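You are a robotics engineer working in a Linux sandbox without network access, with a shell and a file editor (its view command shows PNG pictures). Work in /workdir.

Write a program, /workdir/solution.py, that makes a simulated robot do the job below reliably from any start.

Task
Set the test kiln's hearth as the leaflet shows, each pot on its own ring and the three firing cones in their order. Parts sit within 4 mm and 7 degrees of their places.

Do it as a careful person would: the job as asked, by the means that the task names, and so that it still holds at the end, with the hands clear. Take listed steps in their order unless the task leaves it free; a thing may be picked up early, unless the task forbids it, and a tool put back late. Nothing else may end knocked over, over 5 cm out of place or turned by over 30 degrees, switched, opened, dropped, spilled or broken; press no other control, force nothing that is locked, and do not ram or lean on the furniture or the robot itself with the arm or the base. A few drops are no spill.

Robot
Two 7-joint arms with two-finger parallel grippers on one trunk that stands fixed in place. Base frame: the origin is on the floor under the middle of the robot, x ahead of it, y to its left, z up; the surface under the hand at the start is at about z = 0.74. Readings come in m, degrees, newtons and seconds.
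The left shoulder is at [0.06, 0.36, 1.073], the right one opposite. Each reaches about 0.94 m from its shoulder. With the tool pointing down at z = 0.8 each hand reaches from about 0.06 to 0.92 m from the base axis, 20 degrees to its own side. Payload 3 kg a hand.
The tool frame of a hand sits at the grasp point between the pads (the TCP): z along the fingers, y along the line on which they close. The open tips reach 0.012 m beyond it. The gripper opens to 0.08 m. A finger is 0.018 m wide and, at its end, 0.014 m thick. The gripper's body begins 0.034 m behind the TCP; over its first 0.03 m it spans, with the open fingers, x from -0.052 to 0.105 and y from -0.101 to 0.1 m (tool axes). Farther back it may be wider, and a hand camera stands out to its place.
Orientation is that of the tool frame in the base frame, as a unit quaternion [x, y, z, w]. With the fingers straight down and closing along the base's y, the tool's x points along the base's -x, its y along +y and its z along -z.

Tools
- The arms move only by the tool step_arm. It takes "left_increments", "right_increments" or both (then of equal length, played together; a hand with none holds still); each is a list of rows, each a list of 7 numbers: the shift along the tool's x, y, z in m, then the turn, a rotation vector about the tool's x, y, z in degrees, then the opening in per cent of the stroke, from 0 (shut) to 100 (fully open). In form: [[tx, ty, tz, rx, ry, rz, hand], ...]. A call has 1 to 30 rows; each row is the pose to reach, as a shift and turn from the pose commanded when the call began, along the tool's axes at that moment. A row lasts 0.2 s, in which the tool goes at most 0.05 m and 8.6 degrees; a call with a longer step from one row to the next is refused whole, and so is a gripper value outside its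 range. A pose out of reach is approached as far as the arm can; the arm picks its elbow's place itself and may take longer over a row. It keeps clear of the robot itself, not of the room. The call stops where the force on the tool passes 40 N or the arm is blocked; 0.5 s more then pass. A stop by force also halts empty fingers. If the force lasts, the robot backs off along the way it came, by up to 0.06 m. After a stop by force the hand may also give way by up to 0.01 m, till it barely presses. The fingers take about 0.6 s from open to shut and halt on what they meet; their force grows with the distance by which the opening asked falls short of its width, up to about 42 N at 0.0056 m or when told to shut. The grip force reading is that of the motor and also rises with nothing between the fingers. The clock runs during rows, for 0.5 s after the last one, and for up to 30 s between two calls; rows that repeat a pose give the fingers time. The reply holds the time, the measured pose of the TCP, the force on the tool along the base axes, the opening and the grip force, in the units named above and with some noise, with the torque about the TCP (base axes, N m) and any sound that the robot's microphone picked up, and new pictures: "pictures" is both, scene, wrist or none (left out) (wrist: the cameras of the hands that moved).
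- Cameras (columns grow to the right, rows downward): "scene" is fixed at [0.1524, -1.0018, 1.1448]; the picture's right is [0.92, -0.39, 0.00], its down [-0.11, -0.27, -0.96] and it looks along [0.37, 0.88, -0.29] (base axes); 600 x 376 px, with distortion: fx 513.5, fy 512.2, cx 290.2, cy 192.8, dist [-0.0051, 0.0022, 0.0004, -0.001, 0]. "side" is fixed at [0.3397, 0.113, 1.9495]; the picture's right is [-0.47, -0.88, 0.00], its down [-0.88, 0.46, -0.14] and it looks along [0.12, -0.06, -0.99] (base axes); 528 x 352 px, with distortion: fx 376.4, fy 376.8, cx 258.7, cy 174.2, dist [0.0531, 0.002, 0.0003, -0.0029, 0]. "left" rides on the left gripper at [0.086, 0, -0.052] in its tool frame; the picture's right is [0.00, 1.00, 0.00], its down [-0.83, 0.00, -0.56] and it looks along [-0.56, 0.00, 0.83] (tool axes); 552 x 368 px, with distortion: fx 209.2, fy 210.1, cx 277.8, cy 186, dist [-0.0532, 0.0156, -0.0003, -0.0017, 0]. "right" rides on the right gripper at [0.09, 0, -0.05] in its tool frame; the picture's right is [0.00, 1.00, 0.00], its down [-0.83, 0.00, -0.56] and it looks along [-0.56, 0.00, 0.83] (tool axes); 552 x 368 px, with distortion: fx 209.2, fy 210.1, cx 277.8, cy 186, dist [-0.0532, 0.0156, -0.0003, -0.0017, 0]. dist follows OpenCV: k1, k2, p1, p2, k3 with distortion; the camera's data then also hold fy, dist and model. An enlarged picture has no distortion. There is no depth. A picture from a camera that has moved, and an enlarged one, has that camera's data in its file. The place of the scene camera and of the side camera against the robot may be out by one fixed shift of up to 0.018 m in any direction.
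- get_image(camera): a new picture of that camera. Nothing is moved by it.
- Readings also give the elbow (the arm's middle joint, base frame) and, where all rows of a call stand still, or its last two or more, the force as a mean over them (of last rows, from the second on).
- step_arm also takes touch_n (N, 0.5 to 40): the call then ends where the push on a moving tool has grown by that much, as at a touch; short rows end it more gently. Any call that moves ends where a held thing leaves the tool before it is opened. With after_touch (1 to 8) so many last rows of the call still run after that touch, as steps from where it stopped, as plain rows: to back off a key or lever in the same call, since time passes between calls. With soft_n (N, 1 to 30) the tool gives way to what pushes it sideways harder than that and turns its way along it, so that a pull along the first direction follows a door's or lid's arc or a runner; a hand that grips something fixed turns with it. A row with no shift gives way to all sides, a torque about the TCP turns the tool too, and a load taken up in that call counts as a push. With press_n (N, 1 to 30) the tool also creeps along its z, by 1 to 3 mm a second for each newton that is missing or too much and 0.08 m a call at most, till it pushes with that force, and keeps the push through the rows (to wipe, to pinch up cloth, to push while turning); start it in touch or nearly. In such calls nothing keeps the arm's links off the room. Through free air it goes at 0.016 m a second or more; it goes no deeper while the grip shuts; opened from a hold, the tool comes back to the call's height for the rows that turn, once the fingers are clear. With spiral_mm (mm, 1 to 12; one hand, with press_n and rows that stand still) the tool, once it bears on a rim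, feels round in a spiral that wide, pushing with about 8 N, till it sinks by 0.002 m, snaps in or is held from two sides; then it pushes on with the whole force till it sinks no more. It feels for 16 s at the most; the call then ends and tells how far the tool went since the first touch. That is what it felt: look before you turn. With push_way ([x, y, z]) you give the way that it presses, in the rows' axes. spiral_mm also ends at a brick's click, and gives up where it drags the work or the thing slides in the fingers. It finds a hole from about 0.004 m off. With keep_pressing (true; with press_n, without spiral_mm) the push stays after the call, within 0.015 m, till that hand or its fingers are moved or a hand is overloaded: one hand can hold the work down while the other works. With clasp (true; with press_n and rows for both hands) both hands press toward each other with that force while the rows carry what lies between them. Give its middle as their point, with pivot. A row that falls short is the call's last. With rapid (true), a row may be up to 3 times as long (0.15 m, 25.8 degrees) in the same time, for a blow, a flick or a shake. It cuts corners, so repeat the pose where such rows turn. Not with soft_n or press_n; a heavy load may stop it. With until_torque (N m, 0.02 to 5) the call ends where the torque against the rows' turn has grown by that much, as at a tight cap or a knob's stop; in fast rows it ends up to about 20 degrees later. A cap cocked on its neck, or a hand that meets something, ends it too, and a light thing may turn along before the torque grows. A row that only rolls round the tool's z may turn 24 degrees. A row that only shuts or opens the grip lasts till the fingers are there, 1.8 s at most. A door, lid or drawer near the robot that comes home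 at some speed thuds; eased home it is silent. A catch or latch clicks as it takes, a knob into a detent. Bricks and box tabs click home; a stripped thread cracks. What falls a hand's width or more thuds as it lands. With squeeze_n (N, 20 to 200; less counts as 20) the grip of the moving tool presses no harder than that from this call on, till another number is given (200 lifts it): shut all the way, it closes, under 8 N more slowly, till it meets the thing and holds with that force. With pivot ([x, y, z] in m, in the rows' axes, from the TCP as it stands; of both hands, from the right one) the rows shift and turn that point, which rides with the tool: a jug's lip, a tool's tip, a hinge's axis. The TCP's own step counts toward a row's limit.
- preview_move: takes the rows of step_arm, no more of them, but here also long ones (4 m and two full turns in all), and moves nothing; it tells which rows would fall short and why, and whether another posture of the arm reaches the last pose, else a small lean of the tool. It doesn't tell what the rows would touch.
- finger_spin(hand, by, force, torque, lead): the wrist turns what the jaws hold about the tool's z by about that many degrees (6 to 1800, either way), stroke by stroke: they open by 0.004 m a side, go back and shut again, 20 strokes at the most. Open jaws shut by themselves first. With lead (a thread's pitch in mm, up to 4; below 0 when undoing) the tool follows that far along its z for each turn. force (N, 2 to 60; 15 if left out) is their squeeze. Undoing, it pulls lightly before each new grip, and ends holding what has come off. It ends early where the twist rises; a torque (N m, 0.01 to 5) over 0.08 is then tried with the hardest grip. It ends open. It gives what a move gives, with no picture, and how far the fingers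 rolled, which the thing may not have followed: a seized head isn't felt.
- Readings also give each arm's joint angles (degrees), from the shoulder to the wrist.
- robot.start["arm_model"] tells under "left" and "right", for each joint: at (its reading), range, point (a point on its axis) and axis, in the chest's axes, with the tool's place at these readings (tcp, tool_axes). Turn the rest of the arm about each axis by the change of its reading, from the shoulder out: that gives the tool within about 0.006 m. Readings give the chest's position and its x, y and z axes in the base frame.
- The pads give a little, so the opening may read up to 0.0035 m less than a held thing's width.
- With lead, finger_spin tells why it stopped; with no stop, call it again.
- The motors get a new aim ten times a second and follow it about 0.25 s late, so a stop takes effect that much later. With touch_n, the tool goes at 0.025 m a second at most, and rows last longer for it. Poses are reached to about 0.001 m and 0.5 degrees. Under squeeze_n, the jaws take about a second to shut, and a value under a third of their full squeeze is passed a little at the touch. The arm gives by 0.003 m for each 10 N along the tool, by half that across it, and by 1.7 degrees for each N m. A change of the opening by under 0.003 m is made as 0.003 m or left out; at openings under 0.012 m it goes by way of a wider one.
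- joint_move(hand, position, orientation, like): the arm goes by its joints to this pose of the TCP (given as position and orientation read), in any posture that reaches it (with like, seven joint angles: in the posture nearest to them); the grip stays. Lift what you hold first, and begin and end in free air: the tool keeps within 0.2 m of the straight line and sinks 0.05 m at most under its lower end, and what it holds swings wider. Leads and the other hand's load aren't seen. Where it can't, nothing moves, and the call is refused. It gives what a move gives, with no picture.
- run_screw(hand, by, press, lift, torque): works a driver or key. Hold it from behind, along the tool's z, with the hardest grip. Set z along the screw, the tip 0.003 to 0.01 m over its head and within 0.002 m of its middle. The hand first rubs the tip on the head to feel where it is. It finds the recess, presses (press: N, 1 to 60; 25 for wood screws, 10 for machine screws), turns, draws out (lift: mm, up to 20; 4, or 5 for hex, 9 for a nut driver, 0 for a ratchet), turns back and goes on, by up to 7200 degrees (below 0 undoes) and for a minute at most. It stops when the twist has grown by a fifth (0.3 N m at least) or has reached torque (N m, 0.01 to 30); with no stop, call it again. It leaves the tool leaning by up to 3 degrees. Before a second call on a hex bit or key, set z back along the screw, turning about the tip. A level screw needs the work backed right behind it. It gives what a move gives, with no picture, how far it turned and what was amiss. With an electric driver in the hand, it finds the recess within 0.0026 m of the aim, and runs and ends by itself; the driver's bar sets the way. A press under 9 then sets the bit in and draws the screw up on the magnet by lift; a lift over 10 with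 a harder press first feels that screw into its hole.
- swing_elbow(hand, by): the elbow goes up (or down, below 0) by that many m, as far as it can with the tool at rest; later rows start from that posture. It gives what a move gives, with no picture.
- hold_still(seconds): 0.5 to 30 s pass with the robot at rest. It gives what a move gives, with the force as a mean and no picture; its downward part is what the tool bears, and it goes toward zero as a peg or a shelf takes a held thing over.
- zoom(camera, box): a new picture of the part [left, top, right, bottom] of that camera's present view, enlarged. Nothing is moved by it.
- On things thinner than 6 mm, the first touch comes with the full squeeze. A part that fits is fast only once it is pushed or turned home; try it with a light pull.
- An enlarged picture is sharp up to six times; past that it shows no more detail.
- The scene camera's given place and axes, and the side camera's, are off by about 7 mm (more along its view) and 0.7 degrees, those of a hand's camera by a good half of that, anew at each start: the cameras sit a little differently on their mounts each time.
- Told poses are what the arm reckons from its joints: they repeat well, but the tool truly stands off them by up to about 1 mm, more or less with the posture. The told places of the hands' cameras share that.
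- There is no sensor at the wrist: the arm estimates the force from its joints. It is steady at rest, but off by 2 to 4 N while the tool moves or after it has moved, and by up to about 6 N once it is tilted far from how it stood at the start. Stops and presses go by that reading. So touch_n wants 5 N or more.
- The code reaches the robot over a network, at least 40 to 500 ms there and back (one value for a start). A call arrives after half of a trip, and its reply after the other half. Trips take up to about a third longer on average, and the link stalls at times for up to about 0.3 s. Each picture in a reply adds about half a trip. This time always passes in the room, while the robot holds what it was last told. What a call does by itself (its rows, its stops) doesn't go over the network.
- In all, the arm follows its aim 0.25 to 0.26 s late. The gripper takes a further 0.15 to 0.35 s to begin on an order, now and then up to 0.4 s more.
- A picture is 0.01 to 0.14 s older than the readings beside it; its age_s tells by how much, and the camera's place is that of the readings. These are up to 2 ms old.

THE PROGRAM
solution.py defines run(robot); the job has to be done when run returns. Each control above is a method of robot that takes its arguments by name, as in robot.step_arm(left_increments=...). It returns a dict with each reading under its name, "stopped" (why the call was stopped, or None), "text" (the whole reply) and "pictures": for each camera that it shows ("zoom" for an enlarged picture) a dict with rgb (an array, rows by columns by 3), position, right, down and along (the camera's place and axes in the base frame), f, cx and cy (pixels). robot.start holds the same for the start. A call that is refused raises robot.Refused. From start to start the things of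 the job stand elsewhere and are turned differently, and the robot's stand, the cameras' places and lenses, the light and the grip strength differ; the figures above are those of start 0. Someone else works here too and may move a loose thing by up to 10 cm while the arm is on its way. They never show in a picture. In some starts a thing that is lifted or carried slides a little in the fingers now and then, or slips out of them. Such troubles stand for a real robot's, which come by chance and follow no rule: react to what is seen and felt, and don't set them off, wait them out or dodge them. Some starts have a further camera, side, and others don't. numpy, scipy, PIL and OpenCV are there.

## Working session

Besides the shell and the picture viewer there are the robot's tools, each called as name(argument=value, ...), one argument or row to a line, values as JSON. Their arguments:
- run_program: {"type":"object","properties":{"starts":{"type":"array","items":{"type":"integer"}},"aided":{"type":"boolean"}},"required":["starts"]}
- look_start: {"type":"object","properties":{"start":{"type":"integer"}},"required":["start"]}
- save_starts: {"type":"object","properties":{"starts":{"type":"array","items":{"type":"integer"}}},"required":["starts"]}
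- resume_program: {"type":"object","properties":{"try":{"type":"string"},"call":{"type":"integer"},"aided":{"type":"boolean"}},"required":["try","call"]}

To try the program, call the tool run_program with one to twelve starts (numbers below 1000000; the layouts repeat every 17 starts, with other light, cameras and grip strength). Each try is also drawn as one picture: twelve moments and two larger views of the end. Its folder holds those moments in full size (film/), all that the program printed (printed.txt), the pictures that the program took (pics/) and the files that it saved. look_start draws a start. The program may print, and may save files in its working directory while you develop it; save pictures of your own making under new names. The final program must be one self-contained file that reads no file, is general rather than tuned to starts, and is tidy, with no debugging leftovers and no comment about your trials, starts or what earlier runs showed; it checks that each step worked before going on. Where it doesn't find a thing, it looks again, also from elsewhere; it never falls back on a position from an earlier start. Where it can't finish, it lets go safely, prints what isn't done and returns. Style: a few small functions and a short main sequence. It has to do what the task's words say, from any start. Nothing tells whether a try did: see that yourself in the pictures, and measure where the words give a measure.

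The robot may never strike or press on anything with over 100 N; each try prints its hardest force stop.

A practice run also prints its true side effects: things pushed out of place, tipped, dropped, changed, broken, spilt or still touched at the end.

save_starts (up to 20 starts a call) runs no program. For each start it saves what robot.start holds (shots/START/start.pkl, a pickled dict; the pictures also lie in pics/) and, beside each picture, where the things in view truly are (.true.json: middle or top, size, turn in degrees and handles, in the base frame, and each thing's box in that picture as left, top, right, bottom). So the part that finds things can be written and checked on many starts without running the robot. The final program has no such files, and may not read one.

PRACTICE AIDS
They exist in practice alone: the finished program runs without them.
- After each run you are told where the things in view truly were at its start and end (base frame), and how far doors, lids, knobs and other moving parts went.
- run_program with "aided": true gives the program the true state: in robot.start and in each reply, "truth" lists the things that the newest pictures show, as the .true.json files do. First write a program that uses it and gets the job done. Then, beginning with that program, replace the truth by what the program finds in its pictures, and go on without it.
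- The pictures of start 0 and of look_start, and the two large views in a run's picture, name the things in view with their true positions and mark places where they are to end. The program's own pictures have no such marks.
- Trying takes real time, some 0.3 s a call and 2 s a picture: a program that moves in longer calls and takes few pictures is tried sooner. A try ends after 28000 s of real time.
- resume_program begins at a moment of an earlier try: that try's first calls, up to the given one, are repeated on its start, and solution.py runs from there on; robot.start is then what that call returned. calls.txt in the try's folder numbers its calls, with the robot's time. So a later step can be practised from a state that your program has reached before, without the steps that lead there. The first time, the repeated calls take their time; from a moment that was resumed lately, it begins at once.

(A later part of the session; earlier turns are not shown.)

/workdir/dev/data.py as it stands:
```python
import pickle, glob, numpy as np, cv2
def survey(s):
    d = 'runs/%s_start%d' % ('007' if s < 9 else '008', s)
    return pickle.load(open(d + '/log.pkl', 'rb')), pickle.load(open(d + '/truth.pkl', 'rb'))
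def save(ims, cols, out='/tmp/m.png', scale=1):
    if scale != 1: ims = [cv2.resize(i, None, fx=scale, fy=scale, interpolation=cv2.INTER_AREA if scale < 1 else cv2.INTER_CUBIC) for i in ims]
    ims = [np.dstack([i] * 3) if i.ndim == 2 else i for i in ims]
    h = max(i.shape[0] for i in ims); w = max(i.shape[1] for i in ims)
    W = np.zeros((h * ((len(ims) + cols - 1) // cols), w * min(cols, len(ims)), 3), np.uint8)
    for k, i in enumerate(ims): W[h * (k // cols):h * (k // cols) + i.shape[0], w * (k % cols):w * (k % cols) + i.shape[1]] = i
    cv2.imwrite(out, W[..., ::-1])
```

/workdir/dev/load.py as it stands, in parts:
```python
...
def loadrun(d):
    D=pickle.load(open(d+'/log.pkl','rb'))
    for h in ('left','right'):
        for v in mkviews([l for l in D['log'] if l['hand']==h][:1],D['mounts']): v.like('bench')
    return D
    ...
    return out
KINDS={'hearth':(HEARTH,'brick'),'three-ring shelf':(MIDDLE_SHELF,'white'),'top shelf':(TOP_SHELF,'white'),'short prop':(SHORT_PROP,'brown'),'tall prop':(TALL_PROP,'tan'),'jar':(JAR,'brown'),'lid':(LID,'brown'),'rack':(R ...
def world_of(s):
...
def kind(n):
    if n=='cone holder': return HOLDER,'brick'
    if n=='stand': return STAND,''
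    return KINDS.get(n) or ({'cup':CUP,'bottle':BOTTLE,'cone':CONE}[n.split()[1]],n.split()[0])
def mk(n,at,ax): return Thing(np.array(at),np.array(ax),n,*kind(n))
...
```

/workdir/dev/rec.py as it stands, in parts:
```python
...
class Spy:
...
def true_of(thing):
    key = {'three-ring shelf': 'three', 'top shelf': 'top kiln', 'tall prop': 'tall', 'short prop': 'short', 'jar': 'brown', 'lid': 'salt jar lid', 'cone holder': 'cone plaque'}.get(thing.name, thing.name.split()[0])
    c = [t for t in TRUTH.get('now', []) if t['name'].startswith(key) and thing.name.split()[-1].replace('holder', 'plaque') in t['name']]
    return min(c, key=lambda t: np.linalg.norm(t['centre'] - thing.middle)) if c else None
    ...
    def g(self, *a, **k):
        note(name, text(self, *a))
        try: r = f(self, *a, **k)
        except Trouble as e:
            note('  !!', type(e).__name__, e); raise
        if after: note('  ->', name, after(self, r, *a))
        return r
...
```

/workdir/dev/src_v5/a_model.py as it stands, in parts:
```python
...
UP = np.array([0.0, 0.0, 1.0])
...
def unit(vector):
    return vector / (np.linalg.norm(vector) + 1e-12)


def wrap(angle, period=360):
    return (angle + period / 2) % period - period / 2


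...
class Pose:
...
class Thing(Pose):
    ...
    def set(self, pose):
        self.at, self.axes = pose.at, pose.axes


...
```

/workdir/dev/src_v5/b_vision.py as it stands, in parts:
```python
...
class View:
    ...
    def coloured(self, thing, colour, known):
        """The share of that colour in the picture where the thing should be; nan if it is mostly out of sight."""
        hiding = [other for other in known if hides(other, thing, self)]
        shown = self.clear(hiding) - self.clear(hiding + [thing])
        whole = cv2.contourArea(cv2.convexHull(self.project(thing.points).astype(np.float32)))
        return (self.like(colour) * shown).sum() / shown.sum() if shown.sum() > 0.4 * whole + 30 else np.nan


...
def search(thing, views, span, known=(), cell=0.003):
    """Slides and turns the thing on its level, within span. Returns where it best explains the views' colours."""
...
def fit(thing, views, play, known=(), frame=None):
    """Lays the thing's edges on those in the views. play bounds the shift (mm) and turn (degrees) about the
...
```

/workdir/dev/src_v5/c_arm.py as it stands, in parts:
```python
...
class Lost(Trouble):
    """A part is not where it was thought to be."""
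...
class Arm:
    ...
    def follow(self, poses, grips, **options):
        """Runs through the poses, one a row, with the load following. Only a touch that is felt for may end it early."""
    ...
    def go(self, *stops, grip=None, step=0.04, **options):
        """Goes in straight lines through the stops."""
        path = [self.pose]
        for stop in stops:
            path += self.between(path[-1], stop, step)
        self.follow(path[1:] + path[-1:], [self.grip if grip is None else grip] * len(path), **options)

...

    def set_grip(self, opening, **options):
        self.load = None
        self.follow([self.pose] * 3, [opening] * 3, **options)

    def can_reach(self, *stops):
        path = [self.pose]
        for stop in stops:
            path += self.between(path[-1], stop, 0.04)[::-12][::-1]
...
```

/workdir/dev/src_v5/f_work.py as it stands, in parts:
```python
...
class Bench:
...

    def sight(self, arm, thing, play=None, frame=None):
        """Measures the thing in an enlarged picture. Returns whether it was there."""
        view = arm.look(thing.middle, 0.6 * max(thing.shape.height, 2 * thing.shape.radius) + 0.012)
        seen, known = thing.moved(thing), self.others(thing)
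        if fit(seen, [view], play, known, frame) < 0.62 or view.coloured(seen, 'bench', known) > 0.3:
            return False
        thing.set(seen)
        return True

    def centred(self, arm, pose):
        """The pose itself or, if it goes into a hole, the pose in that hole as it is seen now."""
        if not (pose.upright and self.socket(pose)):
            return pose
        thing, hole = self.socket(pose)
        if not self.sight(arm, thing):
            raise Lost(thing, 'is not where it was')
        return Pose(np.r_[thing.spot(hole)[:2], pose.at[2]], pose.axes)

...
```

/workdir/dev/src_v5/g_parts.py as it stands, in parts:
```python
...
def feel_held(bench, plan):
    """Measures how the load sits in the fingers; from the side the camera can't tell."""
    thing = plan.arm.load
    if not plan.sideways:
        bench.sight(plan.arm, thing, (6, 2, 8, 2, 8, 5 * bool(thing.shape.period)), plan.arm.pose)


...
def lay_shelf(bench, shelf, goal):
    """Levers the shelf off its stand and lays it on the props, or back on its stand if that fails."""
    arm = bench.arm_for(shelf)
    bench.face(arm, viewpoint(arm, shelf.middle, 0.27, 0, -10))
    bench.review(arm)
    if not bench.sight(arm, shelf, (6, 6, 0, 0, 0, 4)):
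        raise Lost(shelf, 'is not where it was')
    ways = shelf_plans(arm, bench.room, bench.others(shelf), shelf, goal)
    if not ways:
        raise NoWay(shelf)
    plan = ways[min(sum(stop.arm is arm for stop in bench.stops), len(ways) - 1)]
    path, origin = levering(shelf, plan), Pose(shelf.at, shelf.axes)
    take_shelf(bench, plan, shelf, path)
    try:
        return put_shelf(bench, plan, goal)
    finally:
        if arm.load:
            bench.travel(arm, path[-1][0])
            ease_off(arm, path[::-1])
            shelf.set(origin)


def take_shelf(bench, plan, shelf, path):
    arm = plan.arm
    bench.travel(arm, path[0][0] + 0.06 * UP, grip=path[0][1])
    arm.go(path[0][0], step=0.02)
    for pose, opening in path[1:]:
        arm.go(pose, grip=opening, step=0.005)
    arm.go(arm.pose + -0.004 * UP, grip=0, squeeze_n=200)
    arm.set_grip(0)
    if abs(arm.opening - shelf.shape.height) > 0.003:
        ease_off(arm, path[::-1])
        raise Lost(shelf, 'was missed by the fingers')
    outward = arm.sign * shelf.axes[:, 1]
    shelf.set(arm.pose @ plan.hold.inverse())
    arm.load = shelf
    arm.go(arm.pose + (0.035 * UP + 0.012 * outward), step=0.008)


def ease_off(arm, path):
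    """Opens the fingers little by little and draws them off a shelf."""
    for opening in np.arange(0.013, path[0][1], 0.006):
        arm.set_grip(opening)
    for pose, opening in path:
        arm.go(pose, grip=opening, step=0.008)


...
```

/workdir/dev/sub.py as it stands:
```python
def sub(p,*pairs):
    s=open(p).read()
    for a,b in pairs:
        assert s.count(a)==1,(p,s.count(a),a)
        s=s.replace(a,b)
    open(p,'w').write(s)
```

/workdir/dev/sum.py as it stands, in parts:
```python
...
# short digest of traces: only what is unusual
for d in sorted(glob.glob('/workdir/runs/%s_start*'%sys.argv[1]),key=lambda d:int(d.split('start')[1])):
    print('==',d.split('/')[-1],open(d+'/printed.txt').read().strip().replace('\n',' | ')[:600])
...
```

View /tmp/m.png

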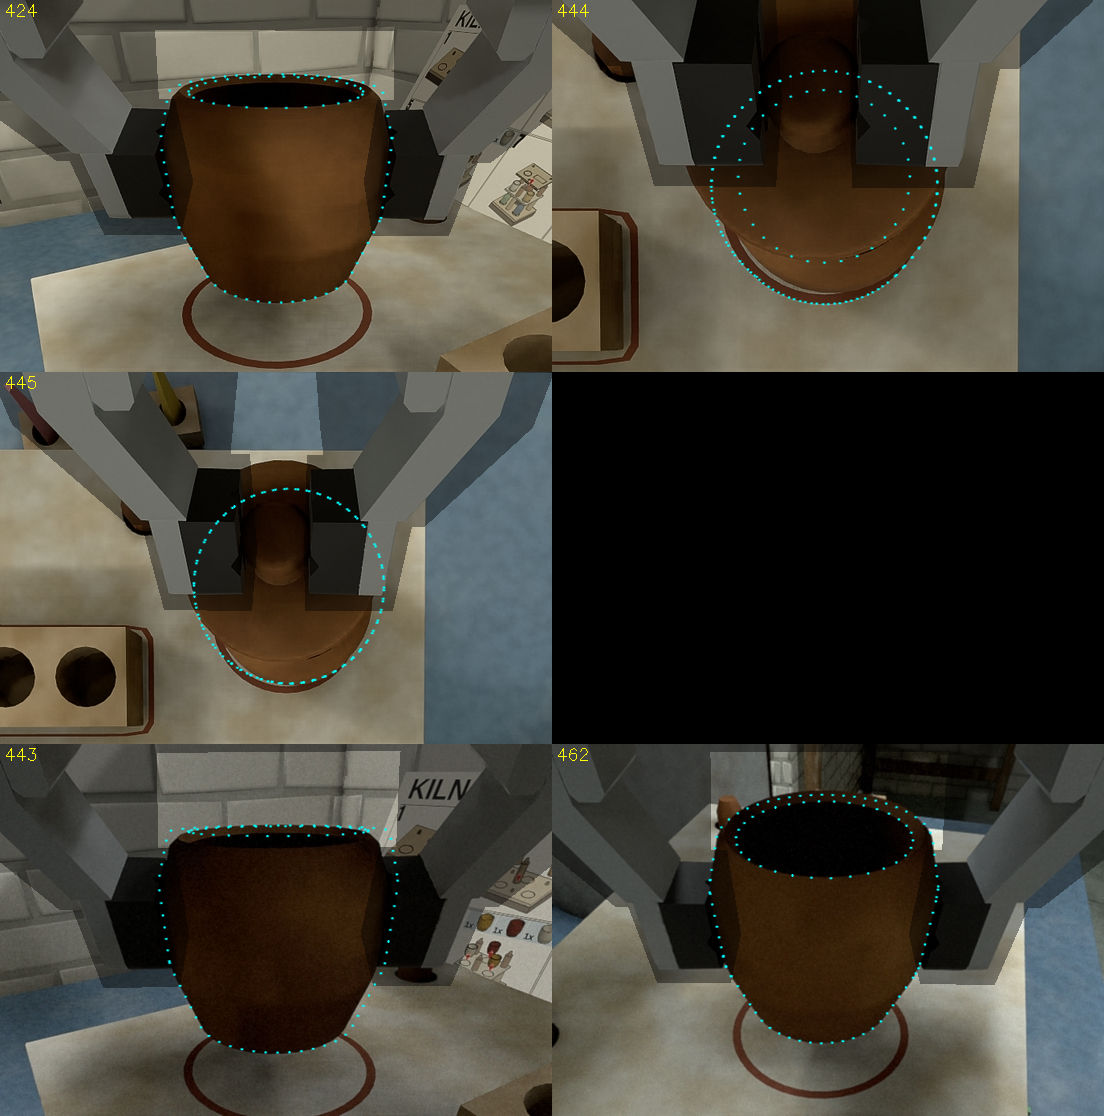

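```bash
cd /workdir/dev; cat > t19.py <<'E'
from load import *
import glob, pickle
rows=[]
def true_of(truth,name,middle):
    key = {'three-ring shelf': 'three', 'top shelf': 'top kiln', 'tall prop': 'tall', 'short prop': 'short', 'jar': 'brown', 'lid': 'salt jar lid', 'cone holder': 'cone plaque'}.get(name, name.split()[0])
    c = [t for t in truth or [] if t['name'].startswith(key) and name.split()[-1].replace('holder', 'plaque') in t['name']]
    return min(c, key=lambda t: np.linalg.norm(t['centre'] - middle)) if c else None
for d in sorted(glob.glob('../runs/03[35]_*')+glob.glob('../runs/024_*')):
    try: D=pickle.load(open(d+'/log.pkl','rb'))
    except Exception: continue
    for l in D['log']:
        for f in l.get('fits',[]):
            if f['play'] and tuple(f['play'][:5])==(6,2,8,2,8):
                b=mk(f['name'],*f['before']); a=mk(f['name'],*f['after']); t=true_of(l['truth'],f['name'],a.middle)
                if not t: continue
                R=l['pose'][1]; x=unit(R[:,0]*(1,1,0)); F=np.array([x,np.cross(UP,x),UP])
                lean=np.degrees(np.arcsin(R[2,0]))
                rows.append((d[8:],l['call'],f['name'].split()[-1],lean,f['share'],F@(b.middle-t['centre'])*1000,F@(a.middle-t['centre'])*1000,np.degrees(np.arccos(min(1,a.axes[2,2]))),t['tilt'],F@(a.at-b.at)*1000))
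pickle.dump(rows,open('/tmp/held.pkl','wb'))
for n in ('prop','bottle','cup','jar','lid'):
    R=[r for r in rows if r[2]==n]
    B=np.array([r[5] for r in R]);A=np.array([r[6] for r in R])
    print(n,len(R),'before mean',B.mean(0).round(1),'sd',B.std(0).round(1),'after',A.mean(0).round(1),A.std(0).round(1))
print('slips')
for r in rows:
    if abs(r[5][2])>2.5 or r[8]>3 or np.hypot(*r[5][:2])>3: print(r[0],r[1],r[2],'lean %.0f share %.2f'%r[3:5],'before',r[5].round(1),'after',r[6].round(1),'tilt %.0f true %s'%r[7:9],'foot moved',r[9].round(1))
print('jar, lid')
for r in sorted(rows,key=lambda r:(r[2],r[3])):
    if r[2] in('jar','lid') and np.linalg.norm(r[9][:2])>1.3: print(r[0],r[1],r[2],'lean %.0f share %.2f'%r[3:5],'before',r[5].round(1),'after',r[6].round(1),'tilt %.0f true %s'%r[7:9],'foot moved',r[9].round(1))
E
OMP_NUM_THREADS=1 python3 t19.py
```

```text
prop 224 before mean [-0.2  0.1 -0.2] sd [0.8 0.6 0.4] after [-0.2  0.   0.2] [0.8 0.6 0.4]
bottle 107 before mean [ 0.4 -0.  -0.1] sd [0.9 0.6 0.5] after [0.6 0.1 0.1] [0.7 0.7 0.7]
cup 103 before mean [ 0.5  0.2 -0.2] sd [0.7 0.7 0.4] after [0.8 0.1 0.4] [0.7 0.7 0.7]
jar 43 before mean [ 0.5  0.2 -0.1] sd [0.8 0.6 0.3] after [1.1 0.1 0.4] [1.2 0.6 0.7]
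lid 46 before mean [ 0.6 -0.1 -0.2] sd [0.8 0.6 0.5] after [ 0.4 -0.2 -0.6] [1.1 0.6 0.8]
slips
024_start204 130 bottle lean -0 share 0.99 before [-2.4 -1.1  3.3] after [ 1.  -1.4  2.4] tilt 0 true 0 foot moved [ 3.  -0.5 -0.9]
024_start204 262 cup lean -9 share 0.92 before [-2.6  1.5 -1. ] after [-0.7  1.   2.3] tilt 1 true 1 foot moved [ 1.9 -0.6  3.2]
024_start206 94 prop lean -16 share 1.00 before [ 3.   0.9 -0.5] after [ 1.3  1.2 -0.5] tilt 2 true 1 foot moved [-0.5 -0.8  0.1]
024_start207 417 jar lean -16 share 0.80 before [ 2.9 -1.1 -0.3] after [ 3.7 -0.7 -0.1] tilt 0 true 0 foot moved [0.7 0.4 0.2]
jar, lid
033_start211 466 jar lean -16 share 0.92 before [-0.  -0.  -0.3] after [ 0.5 -0.5 -0. ] tilt 2 true 0 foot moved [ 1.4 -0.5  0.3]
033_start113 426 jar lean -16 share 0.85 before [ 1.  -0.4 -0.3] after [ 3.6 -0.2  0.8] tilt 0 true 0 foot moved [2.6 0.3 1.1]
035_start300 443 jar lean -16 share 0.77 before [1.4 0.2 0. ] after [4.8 0.1 1.8] tilt 3 true 0 foot moved [ 4.3 -0.2  1.8]
024_start113 461 jar lean -16 share 0.79 before [ 1.5 -0.6 -0.1] after [ 3.1 -0.5  0.5] tilt 0 true 0 foot moved [1.5 0.  0.5]
035_start213 424 jar lean -16 share 0.74 before [ 1.6  0.1 -0.1] after [3.9 0.5 1. ] tilt 0 true 0 foot moved [2.3 0.3 1.1]
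033_start108 489 jar lean -16 share 0.84 before [-0.2 -0.  -0.4] after [ 1.4 -0.7  0.7] tilt 0 true 0 foot moved [ 1.5 -0.7  1.1]
033_start210 575 jar lean -16 share 0.87 before [-0.2  0.6 -0.1] after [ 1.7 -0.3  1. ] tilt 0 true 0 foot moved [ 1.9 -0.9  1.1]
033_start215 426 jar lean -16 share 0.87 before [0.4 0.2 0.2] after [2.3 0.1 0.7] tilt 0 true 0 foot moved [ 1.9 -0.1  0.5]
035_start309 403 jar lean -16 share 0.85 before [ 0.1  1.6 -0.1] after [2.  1.5 0.7] tilt 0 true 0 foot moved [ 1.8 -0.2  0.7]
035_start210 490 jar lean -16 share 0.86 before [ 0.3  0.1 -0.2] after [ 1.7 -0.2  0.9] tilt 0 true 0 foot moved [ 1.4 -0.3  1.1]
035_start301 60 jar lean 0 share 0.83 before [1.5 0.3 0.4] after [1.2 1.7 0.9] tilt 1 true 0 foot moved [-0.2  1.5  0.5]
035_start307 446 jar lean 0 share 0.81 before [ 0.4 -0.8  0.5] after [ 1.3 -0.  -0.2] tilt 1 true 0 foot moved [ 1.   0.8 -0.7]
033_start108 115 lid lean -0 share 1.00 before [0.7 0.3 0.5] after [-0.7 -0.4 -0.2] tilt 1 true 0 foot moved [-1.3 -0.8 -0.7]
024_start208 388 lid lean 0 share 1.00 before [ 1.9 -0.6 -0.7] after [ 0.6 -0.9 -1.2] tilt 1 true 1 foot moved [-1.4 -0.1 -0.5]
033_start200 545 lid lean 0 share 1.00 before [ 2.7  0.1 -2.4] after [-0.7 -1.  -0.5] tilt 3 true 3 foot moved [-4.1 -1.1  1.9]
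024_start206 76 lid lean 12 share 0.98 before [ 1.7 -0.5  0.4] after [ 1.4  0.8 -0.8] tilt 1 true 0 foot moved [ 0.1  1.4 -1.2]
035_start213 445 lid lean 36 share 0.70 before [ 0.6 -1.8 -0.4] after [ 5.6  0.2 -4.5] tilt 4 true 2 foot moved [ 4.1  2.1 -4. ]
```

```bash
cd /workdir; cat runs/03[35]_*/trace.txt runs/024_*/trace.txt | grep " fit " | python3 -c "
import sys,re,collections,numpy as np
S=collections.defaultdict(list)
for l in sys.stdin:
    m=re.search(r'fit (.*?) (held)? ?share ([\d.]+) moved \[(.*?)\]',l)
    n=m.group(1).split()[-1]; mv=np.array(eval(m.group(4)))
    S[n,m.group(2) or ''].append((float(m.group(3)),np.hypot(*mv[:2])))
for k,v in sorted(S.items()):
    v=np.array(v); print(k,len(v),'share pct',np.percentile(v[:,0],[1,5,10,25,50]).round(2), 'moved>2:',sorted(v[(v[:,1]>2)&(v[:,0]>0.62),0].round(2).tolist())[:22])
"; sed -n '/^465 /,$p' runs/035_start302/trace.txt | cut -c1-170 | head -60
```

```text
('bottle', '') 322 share pct [0.8  0.93 0.95 0.98 1.  ] moved>2: [0.7, 0.73, 0.83, 0.87, 0.92, 0.96, 0.97]
('bottle', 'held') 107 share pct [0.84 0.88 0.92 0.96 0.99] moved>2: [0.85, 0.88, 0.99, 0.99, 0.99, 1.0, 1.0, 1.0, 1.0, 1.0, 1.0]
('cone', '') 283 share pct [0.93 0.97 1.   1.   1.  ] moved>2: [0.98, 1.0, 1.0, 1.0, 1.0, 1.0, 1.0, 1.0, 1.0, 1.0, 1.0, 1.0]
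('cone', 'held') 109 share pct [0.   0.91 0.98 1.   1.  ] moved>2: [0.98, 0.98, 1.0, 1.0, 1.0, 1.0]
('cup', '') 316 share pct [0.16 0.92 0.94 0.98 0.99] moved>2: [0.63, 0.68, 0.69, 0.7, 0.95, 0.99, 1.0, 1.0, 1.0]
('cup', 'held') 103 share pct [0.79 0.82 0.87 0.94 0.97] moved>2: [0.92, 0.97, 1.0]
('holder', '') 215 share pct [0.83 0.91 0.94 0.98 0.99] moved>2: [0.7, 0.97, 0.99, 0.99]
('holder', 'held') 47 share pct [0.64 0.75 0.77 0.97 0.99] moved>2: [0.68, 0.75, 0.97, 0.98]
('jar', '') 153 share pct [0.19 0.76 0.94 0.96 0.98] moved>2: [0.78, 0.94, 0.96, 0.97, 0.98, 1.0, 1.0, 1.0, 1.0, 1.0, 1.0]
('jar', 'held') 43 share pct [0.74 0.77 0.79 0.82 0.86] moved>2: [0.74, 0.77, 0.85, 0.87]
('lid', '') 124 share pct [0.69 0.75 0.79 0.86 0.98] moved>2: [0.68, 0.86, 0.93, 0.95, 0.98, 1.0]
('lid', 'held') 46 share pct [0.73 0.79 0.85 0.98 1.  ] moved>2: [0.7, 1.0]
('prop', '') 656 share pct [0.86 0.93 0.95 0.97 1.  ] moved>2: [0.82, 0.97, 0.98, 0.99, 0.99, 0.99, 1.0, 1.0, 1.0, 1.0, 1.0]
('prop', 'held') 224 share pct [0.93 0.95 0.96 0.98 0.99] moved>2: [0.97, 0.99, 0.99, 1.0, 1.0, 1.0, 1.0]
('rack', '') 93 share pct [0.95 0.97 0.98 0.99 1.  ] moved>2: [0.97]
('shelf', '') 69 share pct [0.66 0.91 0.92 0.93 0.94] moved>2: []
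('shelf', 'held') 201 share pct [0.87 0.89 0.9  0.93 0.95] moved>2: [0.91, 0.92, 0.94, 0.95, 0.95, 0.95, 0.96, 0.96, 0.96, 0.96, 0.96, 0.96, 0.97, 0.97, 0.98, 0.98, 0.98, 0.98, 0.98, 0.99, 0.99, 0.99]
465   fit pink cone  share 1.00 moved [0.3, -0.8, 0.0] tilt 0.0 dyaw 2.4 z 0.9490 
465 bring yellow cone [ 0.525 -0.114  0.745] -> [0.0, -40.0, 209.0]
468 take right cost 8.1 tips 27 pick [-25. -26. 137.] place -90.0
473   fit rack  share 1.00 moved [-0.2, 0.3, 0.0] tilt 0.0 dyaw -0.1 z 0.7400 
474   fit yellow cone  share 0.93 moved [-0.2, -0.1, 0.0] tilt 0.0 dyaw 0.1 z 0.7450 
477   shut 0.0082 27.4 [0.3, -0.7, -1.4]
483   fit cone holder  share 0.99 moved [0.0, -0.1, 0.0] tilt 0.0 dyaw -0.0 z 0.9440 
484   fit yellow cone held share 0.00 moved [0.0, 0.0, 0.0] tilt 0.2 dyaw 0.0 z 0.9763 
485   settle 1 [-0.0, 0.1, -0.5]
486    STOP stopped in row 7 (right hand): the force on the tool changed by as much as was asked; the  [0.6877, -0.1418, 1.0043] [0.0, 0.4, -0.4] 0.0082
488   fit yellow cone held share 0.00 moved [0.0, 0.0, 0.0] tilt 0.3 dyaw 0.0 z 0.9759 
489   settle 1 [0.3, -0.2, -0.5]
490    STOP stopped in row 7 (right hand): the force on the tool changed by as much as was asked; the  [0.688, -0.1422, 1.0048] [0.0, 1.3, 0.0] 0.0082
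492   fit yellow cone held share 0.00 moved [0.0, 0.0, 0.0] tilt 0.2 dyaw 0.0 z 0.9759 
495   settle 3 [-0.0, 0.1, -0.5]
496    STOP stopped in row 7 (right hand): the force on the tool changed by as much as was asked; the  [0.6892, -0.1421, 1.0046] [-0.2, 2.1, 1.1] 0.0082
498   fit yellow cone held share 0.00 moved [0.0, 0.0, 0.0] tilt 0.5 dyaw 0.0 z 0.9759 
499   settle 1 [0.2, 0.3, -0.5]
500    STOP stopped in row 7 (right hand): the force on the tool changed by as much as was asked; the  [0.6879, -0.14, 1.0048] [-0.4, 1.0, 0.6] 0.0082
502   fit yellow cone held share 0.00 moved [0.0, 0.0, 0.0] tilt 0.3 dyaw 0.0 z 0.9758 
504   settle 2 [-0.2, -0.4, 0.4]
505    STOP stopped in row 18 (right hand): the force on the tool changed by as much as was asked; the [0.6857, -0.1421, 0.9916] [-1.7, 1.7, 0.4] 0.0082
508   fit yellow cone  share 1.00 moved [-1.4, -0.7, 0.0] tilt 0.0 dyaw 0.9 z 0.9490 
508 bring green cone [ 0.515 -0.159  0.745] -> [0.0, -66.0, 209.0]
510 take right cost 6.7 tips 27 pick [ -5.  -6. -43.] place 90.0
515   fit rack  share 1.00 moved [-0.2, -0.0, 0.0] tilt 0.0 dyaw 0.1 z 0.7400 
516   fit green cone  share 1.00 moved [-0.3, 0.3, 0.0] tilt 0.0 dyaw 0.3 z 0.7450 
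519   shut 0.0082 19.6 [-0.1, 0.5, -1.5]
524   fit cone holder  share 0.88 moved [0.3, -0.5, 0.0] tilt 0.0 dyaw -0.0 z 0.9440 
525   fit green cone held share 1.00 moved [1.3, -0.4, -0.5] tilt 0.7 dyaw -0.4 z 0.9760 
526   settle 1 [0.4, 0.1, -0.2]
527    STOP stopped in row 17 (right hand): the force on the tool changed by as much as was asked; the [0.6871, -0.1662, 0.9911] [0.9, 0.2, -0.2] 0.0082
530   fit green cone  share 1.00 moved [0.2, 0.1, 0.0] tilt 0.0 dyaw -1.1 z 0.9490 
530 inspect 
534   fit cone holder  share 0.99 moved [-0.5, 0.6, 0.0] tilt 0.0 dyaw 0.1 z 0.9440 
535   fit jar  share 0.98 moved [-0.1, 0.1, 0.0] tilt 0.0 dyaw 0.0 z 0.9440 ('err', [1.0, -1.1, 0.0], 0, '')
536   fit lid  share 0.79 moved [0.1, 0.7, 0.0] tilt 0.0 dyaw 0.0 z 0.9750 ('err', [0.9, -0.0, 0.0], 0, '')
537   fit pink cone  share 1.00 moved [-0.1, 0.7, 0.0] tilt 0.0 dyaw 0.1 z 0.9490 
538   fit yellow cone  share 1.00 moved [-0.1, 0.2, 0.0] tilt 0.0 dyaw -0.5 z 0.9490 
539   fit green cone  share 1.00 moved [-0.5, 0.5, 0.0] tilt 0.0 dyaw 0.1 z 0.9490 
540 end elbow y 0.4751 hearth [ 0.6861452  -0.10092278  0.74001693] cpu 55 real 804
```

```bash
cd /workdir; cat dev/sub.py; cat > /tmp/e.py <<'E'
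import sys; sys.path.insert(0,'/workdir/dev')
from sub import sub
sub('/workdir/src/c_arm.py',
("""    def set_grip(self, opening, **options):
        self.load = None
        self.follow([self.pose] * 3, [opening] * 3, **options)
""","""    def set_grip(self, opening, **options):
        \"\"\"Opens or shuts the fingers, and goes on with that if a jolt halts them.\"\"\"
        self.load = None
        for _ in range(3):
            with suppress(Blocked):
                return self.follow([self.pose] * 3, [opening] * 3, **options)
"""))
sub('/workdir/src/f_work.py',
("""    def sight(self, arm, thing, play=None, frame=None):
        \"\"\"Measures the thing in an enlarged picture. Returns whether it was there.\"\"\"
""","""    def sight(self, arm, thing, play=None, frame=None, trust=0):
        \"\"\"Looks for the thing in an enlarged picture and returns whether it is there. The place that is measured
        is taken over if more than the share trust of its features is found.\"\"\"
"""),
("""        if fit(seen, [view], play, known, frame) < 0.62 or view.coloured(seen, 'bench', known) > 0.3:
            return False
        thing.set(seen)
        return True
""","""        share = fit(seen, [view], play, known, frame)
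        there = share > 0.62 and not view.coloured(seen, 'bench', known) > 0.3
        if there and share > trust:
            thing.set(seen)
        return there
"""),
("        if not self.sight(arm, thing):\n            raise Lost(thing, 'is not where it was')\n        return Pose(np.r_","        if not self.sight(arm, thing, trust=0.85):\n            raise Lost(thing, 'is not where it was')\n        return Pose(np.r_"))
sub('/workdir/src/g_parts.py',
("5 * bool(thing.shape.period)), plan.arm.pose)","5 * bool(thing.shape.period)), plan.arm.pose, trust=0.9)"),
("""    take_shelf(bench, plan, shelf, path)
    try:
        return put_shelf""","""    try:
        take_shelf(bench, plan, shelf, path)
        return put_shelf"""),
("""    for pose, opening in path[1:]:
        arm.go(pose, grip=opening, step=0.005)
    arm.go(arm.pose + -0.004 * UP, grip=0, squeeze_n=200)
    arm.set_grip(0)
""","""    for k, (pose, opening) in enumerate(path[1:]):
        try:
            arm.go(pose, grip=opening, step=0.005)
        except Blocked:
            ease_off(arm, path[k::-1])
            raise
    with suppress(Blocked):
        arm.go(arm.pose + -0.004 * UP, grip=0, squeeze_n=200)
    arm.set_grip(0)
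"""),
("""    for opening in np.arange(0.013, path[0][1], 0.006):
        arm.set_grip(opening)
    for pose, opening in path:
        arm.go(pose, grip=opening, step=0.008)
""","""    for opening in np.arange(arm.opening + 0.005, path[0][1], 0.006):
        arm.set_grip(opening)
    for pose, opening in path:
        with suppress(Blocked):
            arm.go(pose, grip=opening, step=0.008)
"""))
E
python3 /tmp/e.py; sh dev/mk.sh; cat > dev/endpics.py <<'E'
# montage of the last zoom of the holder in each run of a batch, with the last measured offsets of holder and cones
from load import *
import glob
ims=[]
for d in sorted(glob.glob('/workdir/runs/%s_start*'%sys.argv[1]),key=lambda d:int(d.split('start')[1])):
    D=pickle.load(open(d+'/log.pkl','rb')); S=D['states'][max(D['states'])]
    goals={S['things'][k][0]:Pose(at,ax) for k,at,ax in S['steps']}; txt=[]; pic=None
    for n in ('cone holder','pink cone','yellow cone','green cone'):
        L=[(l,f) for l in D['log'] for f in l.get('fits',[]) if f['name']==n and f['share']>0.62]
        if not L: continue
        l,f=L[-1]; t=mk(n,*f['after']); g=goals[n]
        txt.append('%s %.1fmm %+.1f°'%(n.split()[0],np.linalg.norm(t.at-g.at)*1000,wrap(t.yaw-g.yaw,t.shape.period)))
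        if n=='cone holder': pic=l
    print(d.split('/')[-1],' | '.join(txt))
    if pic:
        im=cv2.resize(pic['pic']['rgb'][::-1,::-1],(330,220),interpolation=cv2.INTER_AREA); cv2.putText(im,d.split('start')[1],(4,16),0,0.55,(255,255,0),1); ims.append(im)
while len(ims)%4: ims.append(np.zeros_like(ims[0]))
cv2.imwrite('/tmp/m.png',np.vstack([np.hstack(ims[i:i+4]) for i in range(0,len(ims),4)])[...,::-1])
E
cd dev; OMP_NUM_THREADS=1 python3 endpics.py 035
```

```text
def sub(p,*pairs):
    s=open(p).read()
    for a,b in pairs:
        assert s.count(a)==1,(p,s.count(a),a)
        s=s.replace(a,b)
    open(p,'w').write(s)
1663 solution.py
035_start210 cone 1.5mm -0.3° | pink 2.0mm -2.6° | yellow 1.5mm +1.0° | green 1.7mm +0.7°
035_start213 cone 0.8mm +0.0° | pink 1.4mm -0.8° | yellow 0.9mm +0.7° | green 0.4mm -0.4°
035_start300 cone 0.4mm -0.2° | pink 0.3mm +0.4° | yellow 0.6mm +1.6° | green 1.3mm +1.5°
035_start301 
035_start302 cone 0.3mm +0.2° | pink 0.1mm +2.5° | yellow 1.7mm +0.4° | green 0.1mm -1.0°
035_start303 cone 1.0mm -0.1° | pink 1.2mm +1.2° | yellow 1.0mm +0.5° | green 2.0mm -1.2°
035_start304 cone 0.3mm +0.3° | pink 0.6mm -2.6° | yellow 0.2mm -0.3° | green 0.6mm -0.5°
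035_start305 cone 0.9mm +0.4° | pink 0.9mm +1.4° | yellow 1.0mm +0.6° | green 1.0mm -1.5°
035_start306 cone 0.8mm -0.3° | pink 1.0mm -1.2° | yellow 1.2mm +2.7° | green 1.1mm +0.2°
035_start307 cone 0.8mm +0.1° | pink 1.6mm -1.2° | yellow 1.5mm +0.6° | green 0.5mm -1.7°
035_start308 cone 0.3mm +0.2° | pink 0.7mm +0.2° | yellow 1.1mm +0.1° | green 0.9mm -1.2°
035_start309 cone 0.9mm +0.1° | pink 1.3mm -0.9° | yellow 0.8mm +0.6° | green 0.8mm +1.6°
```

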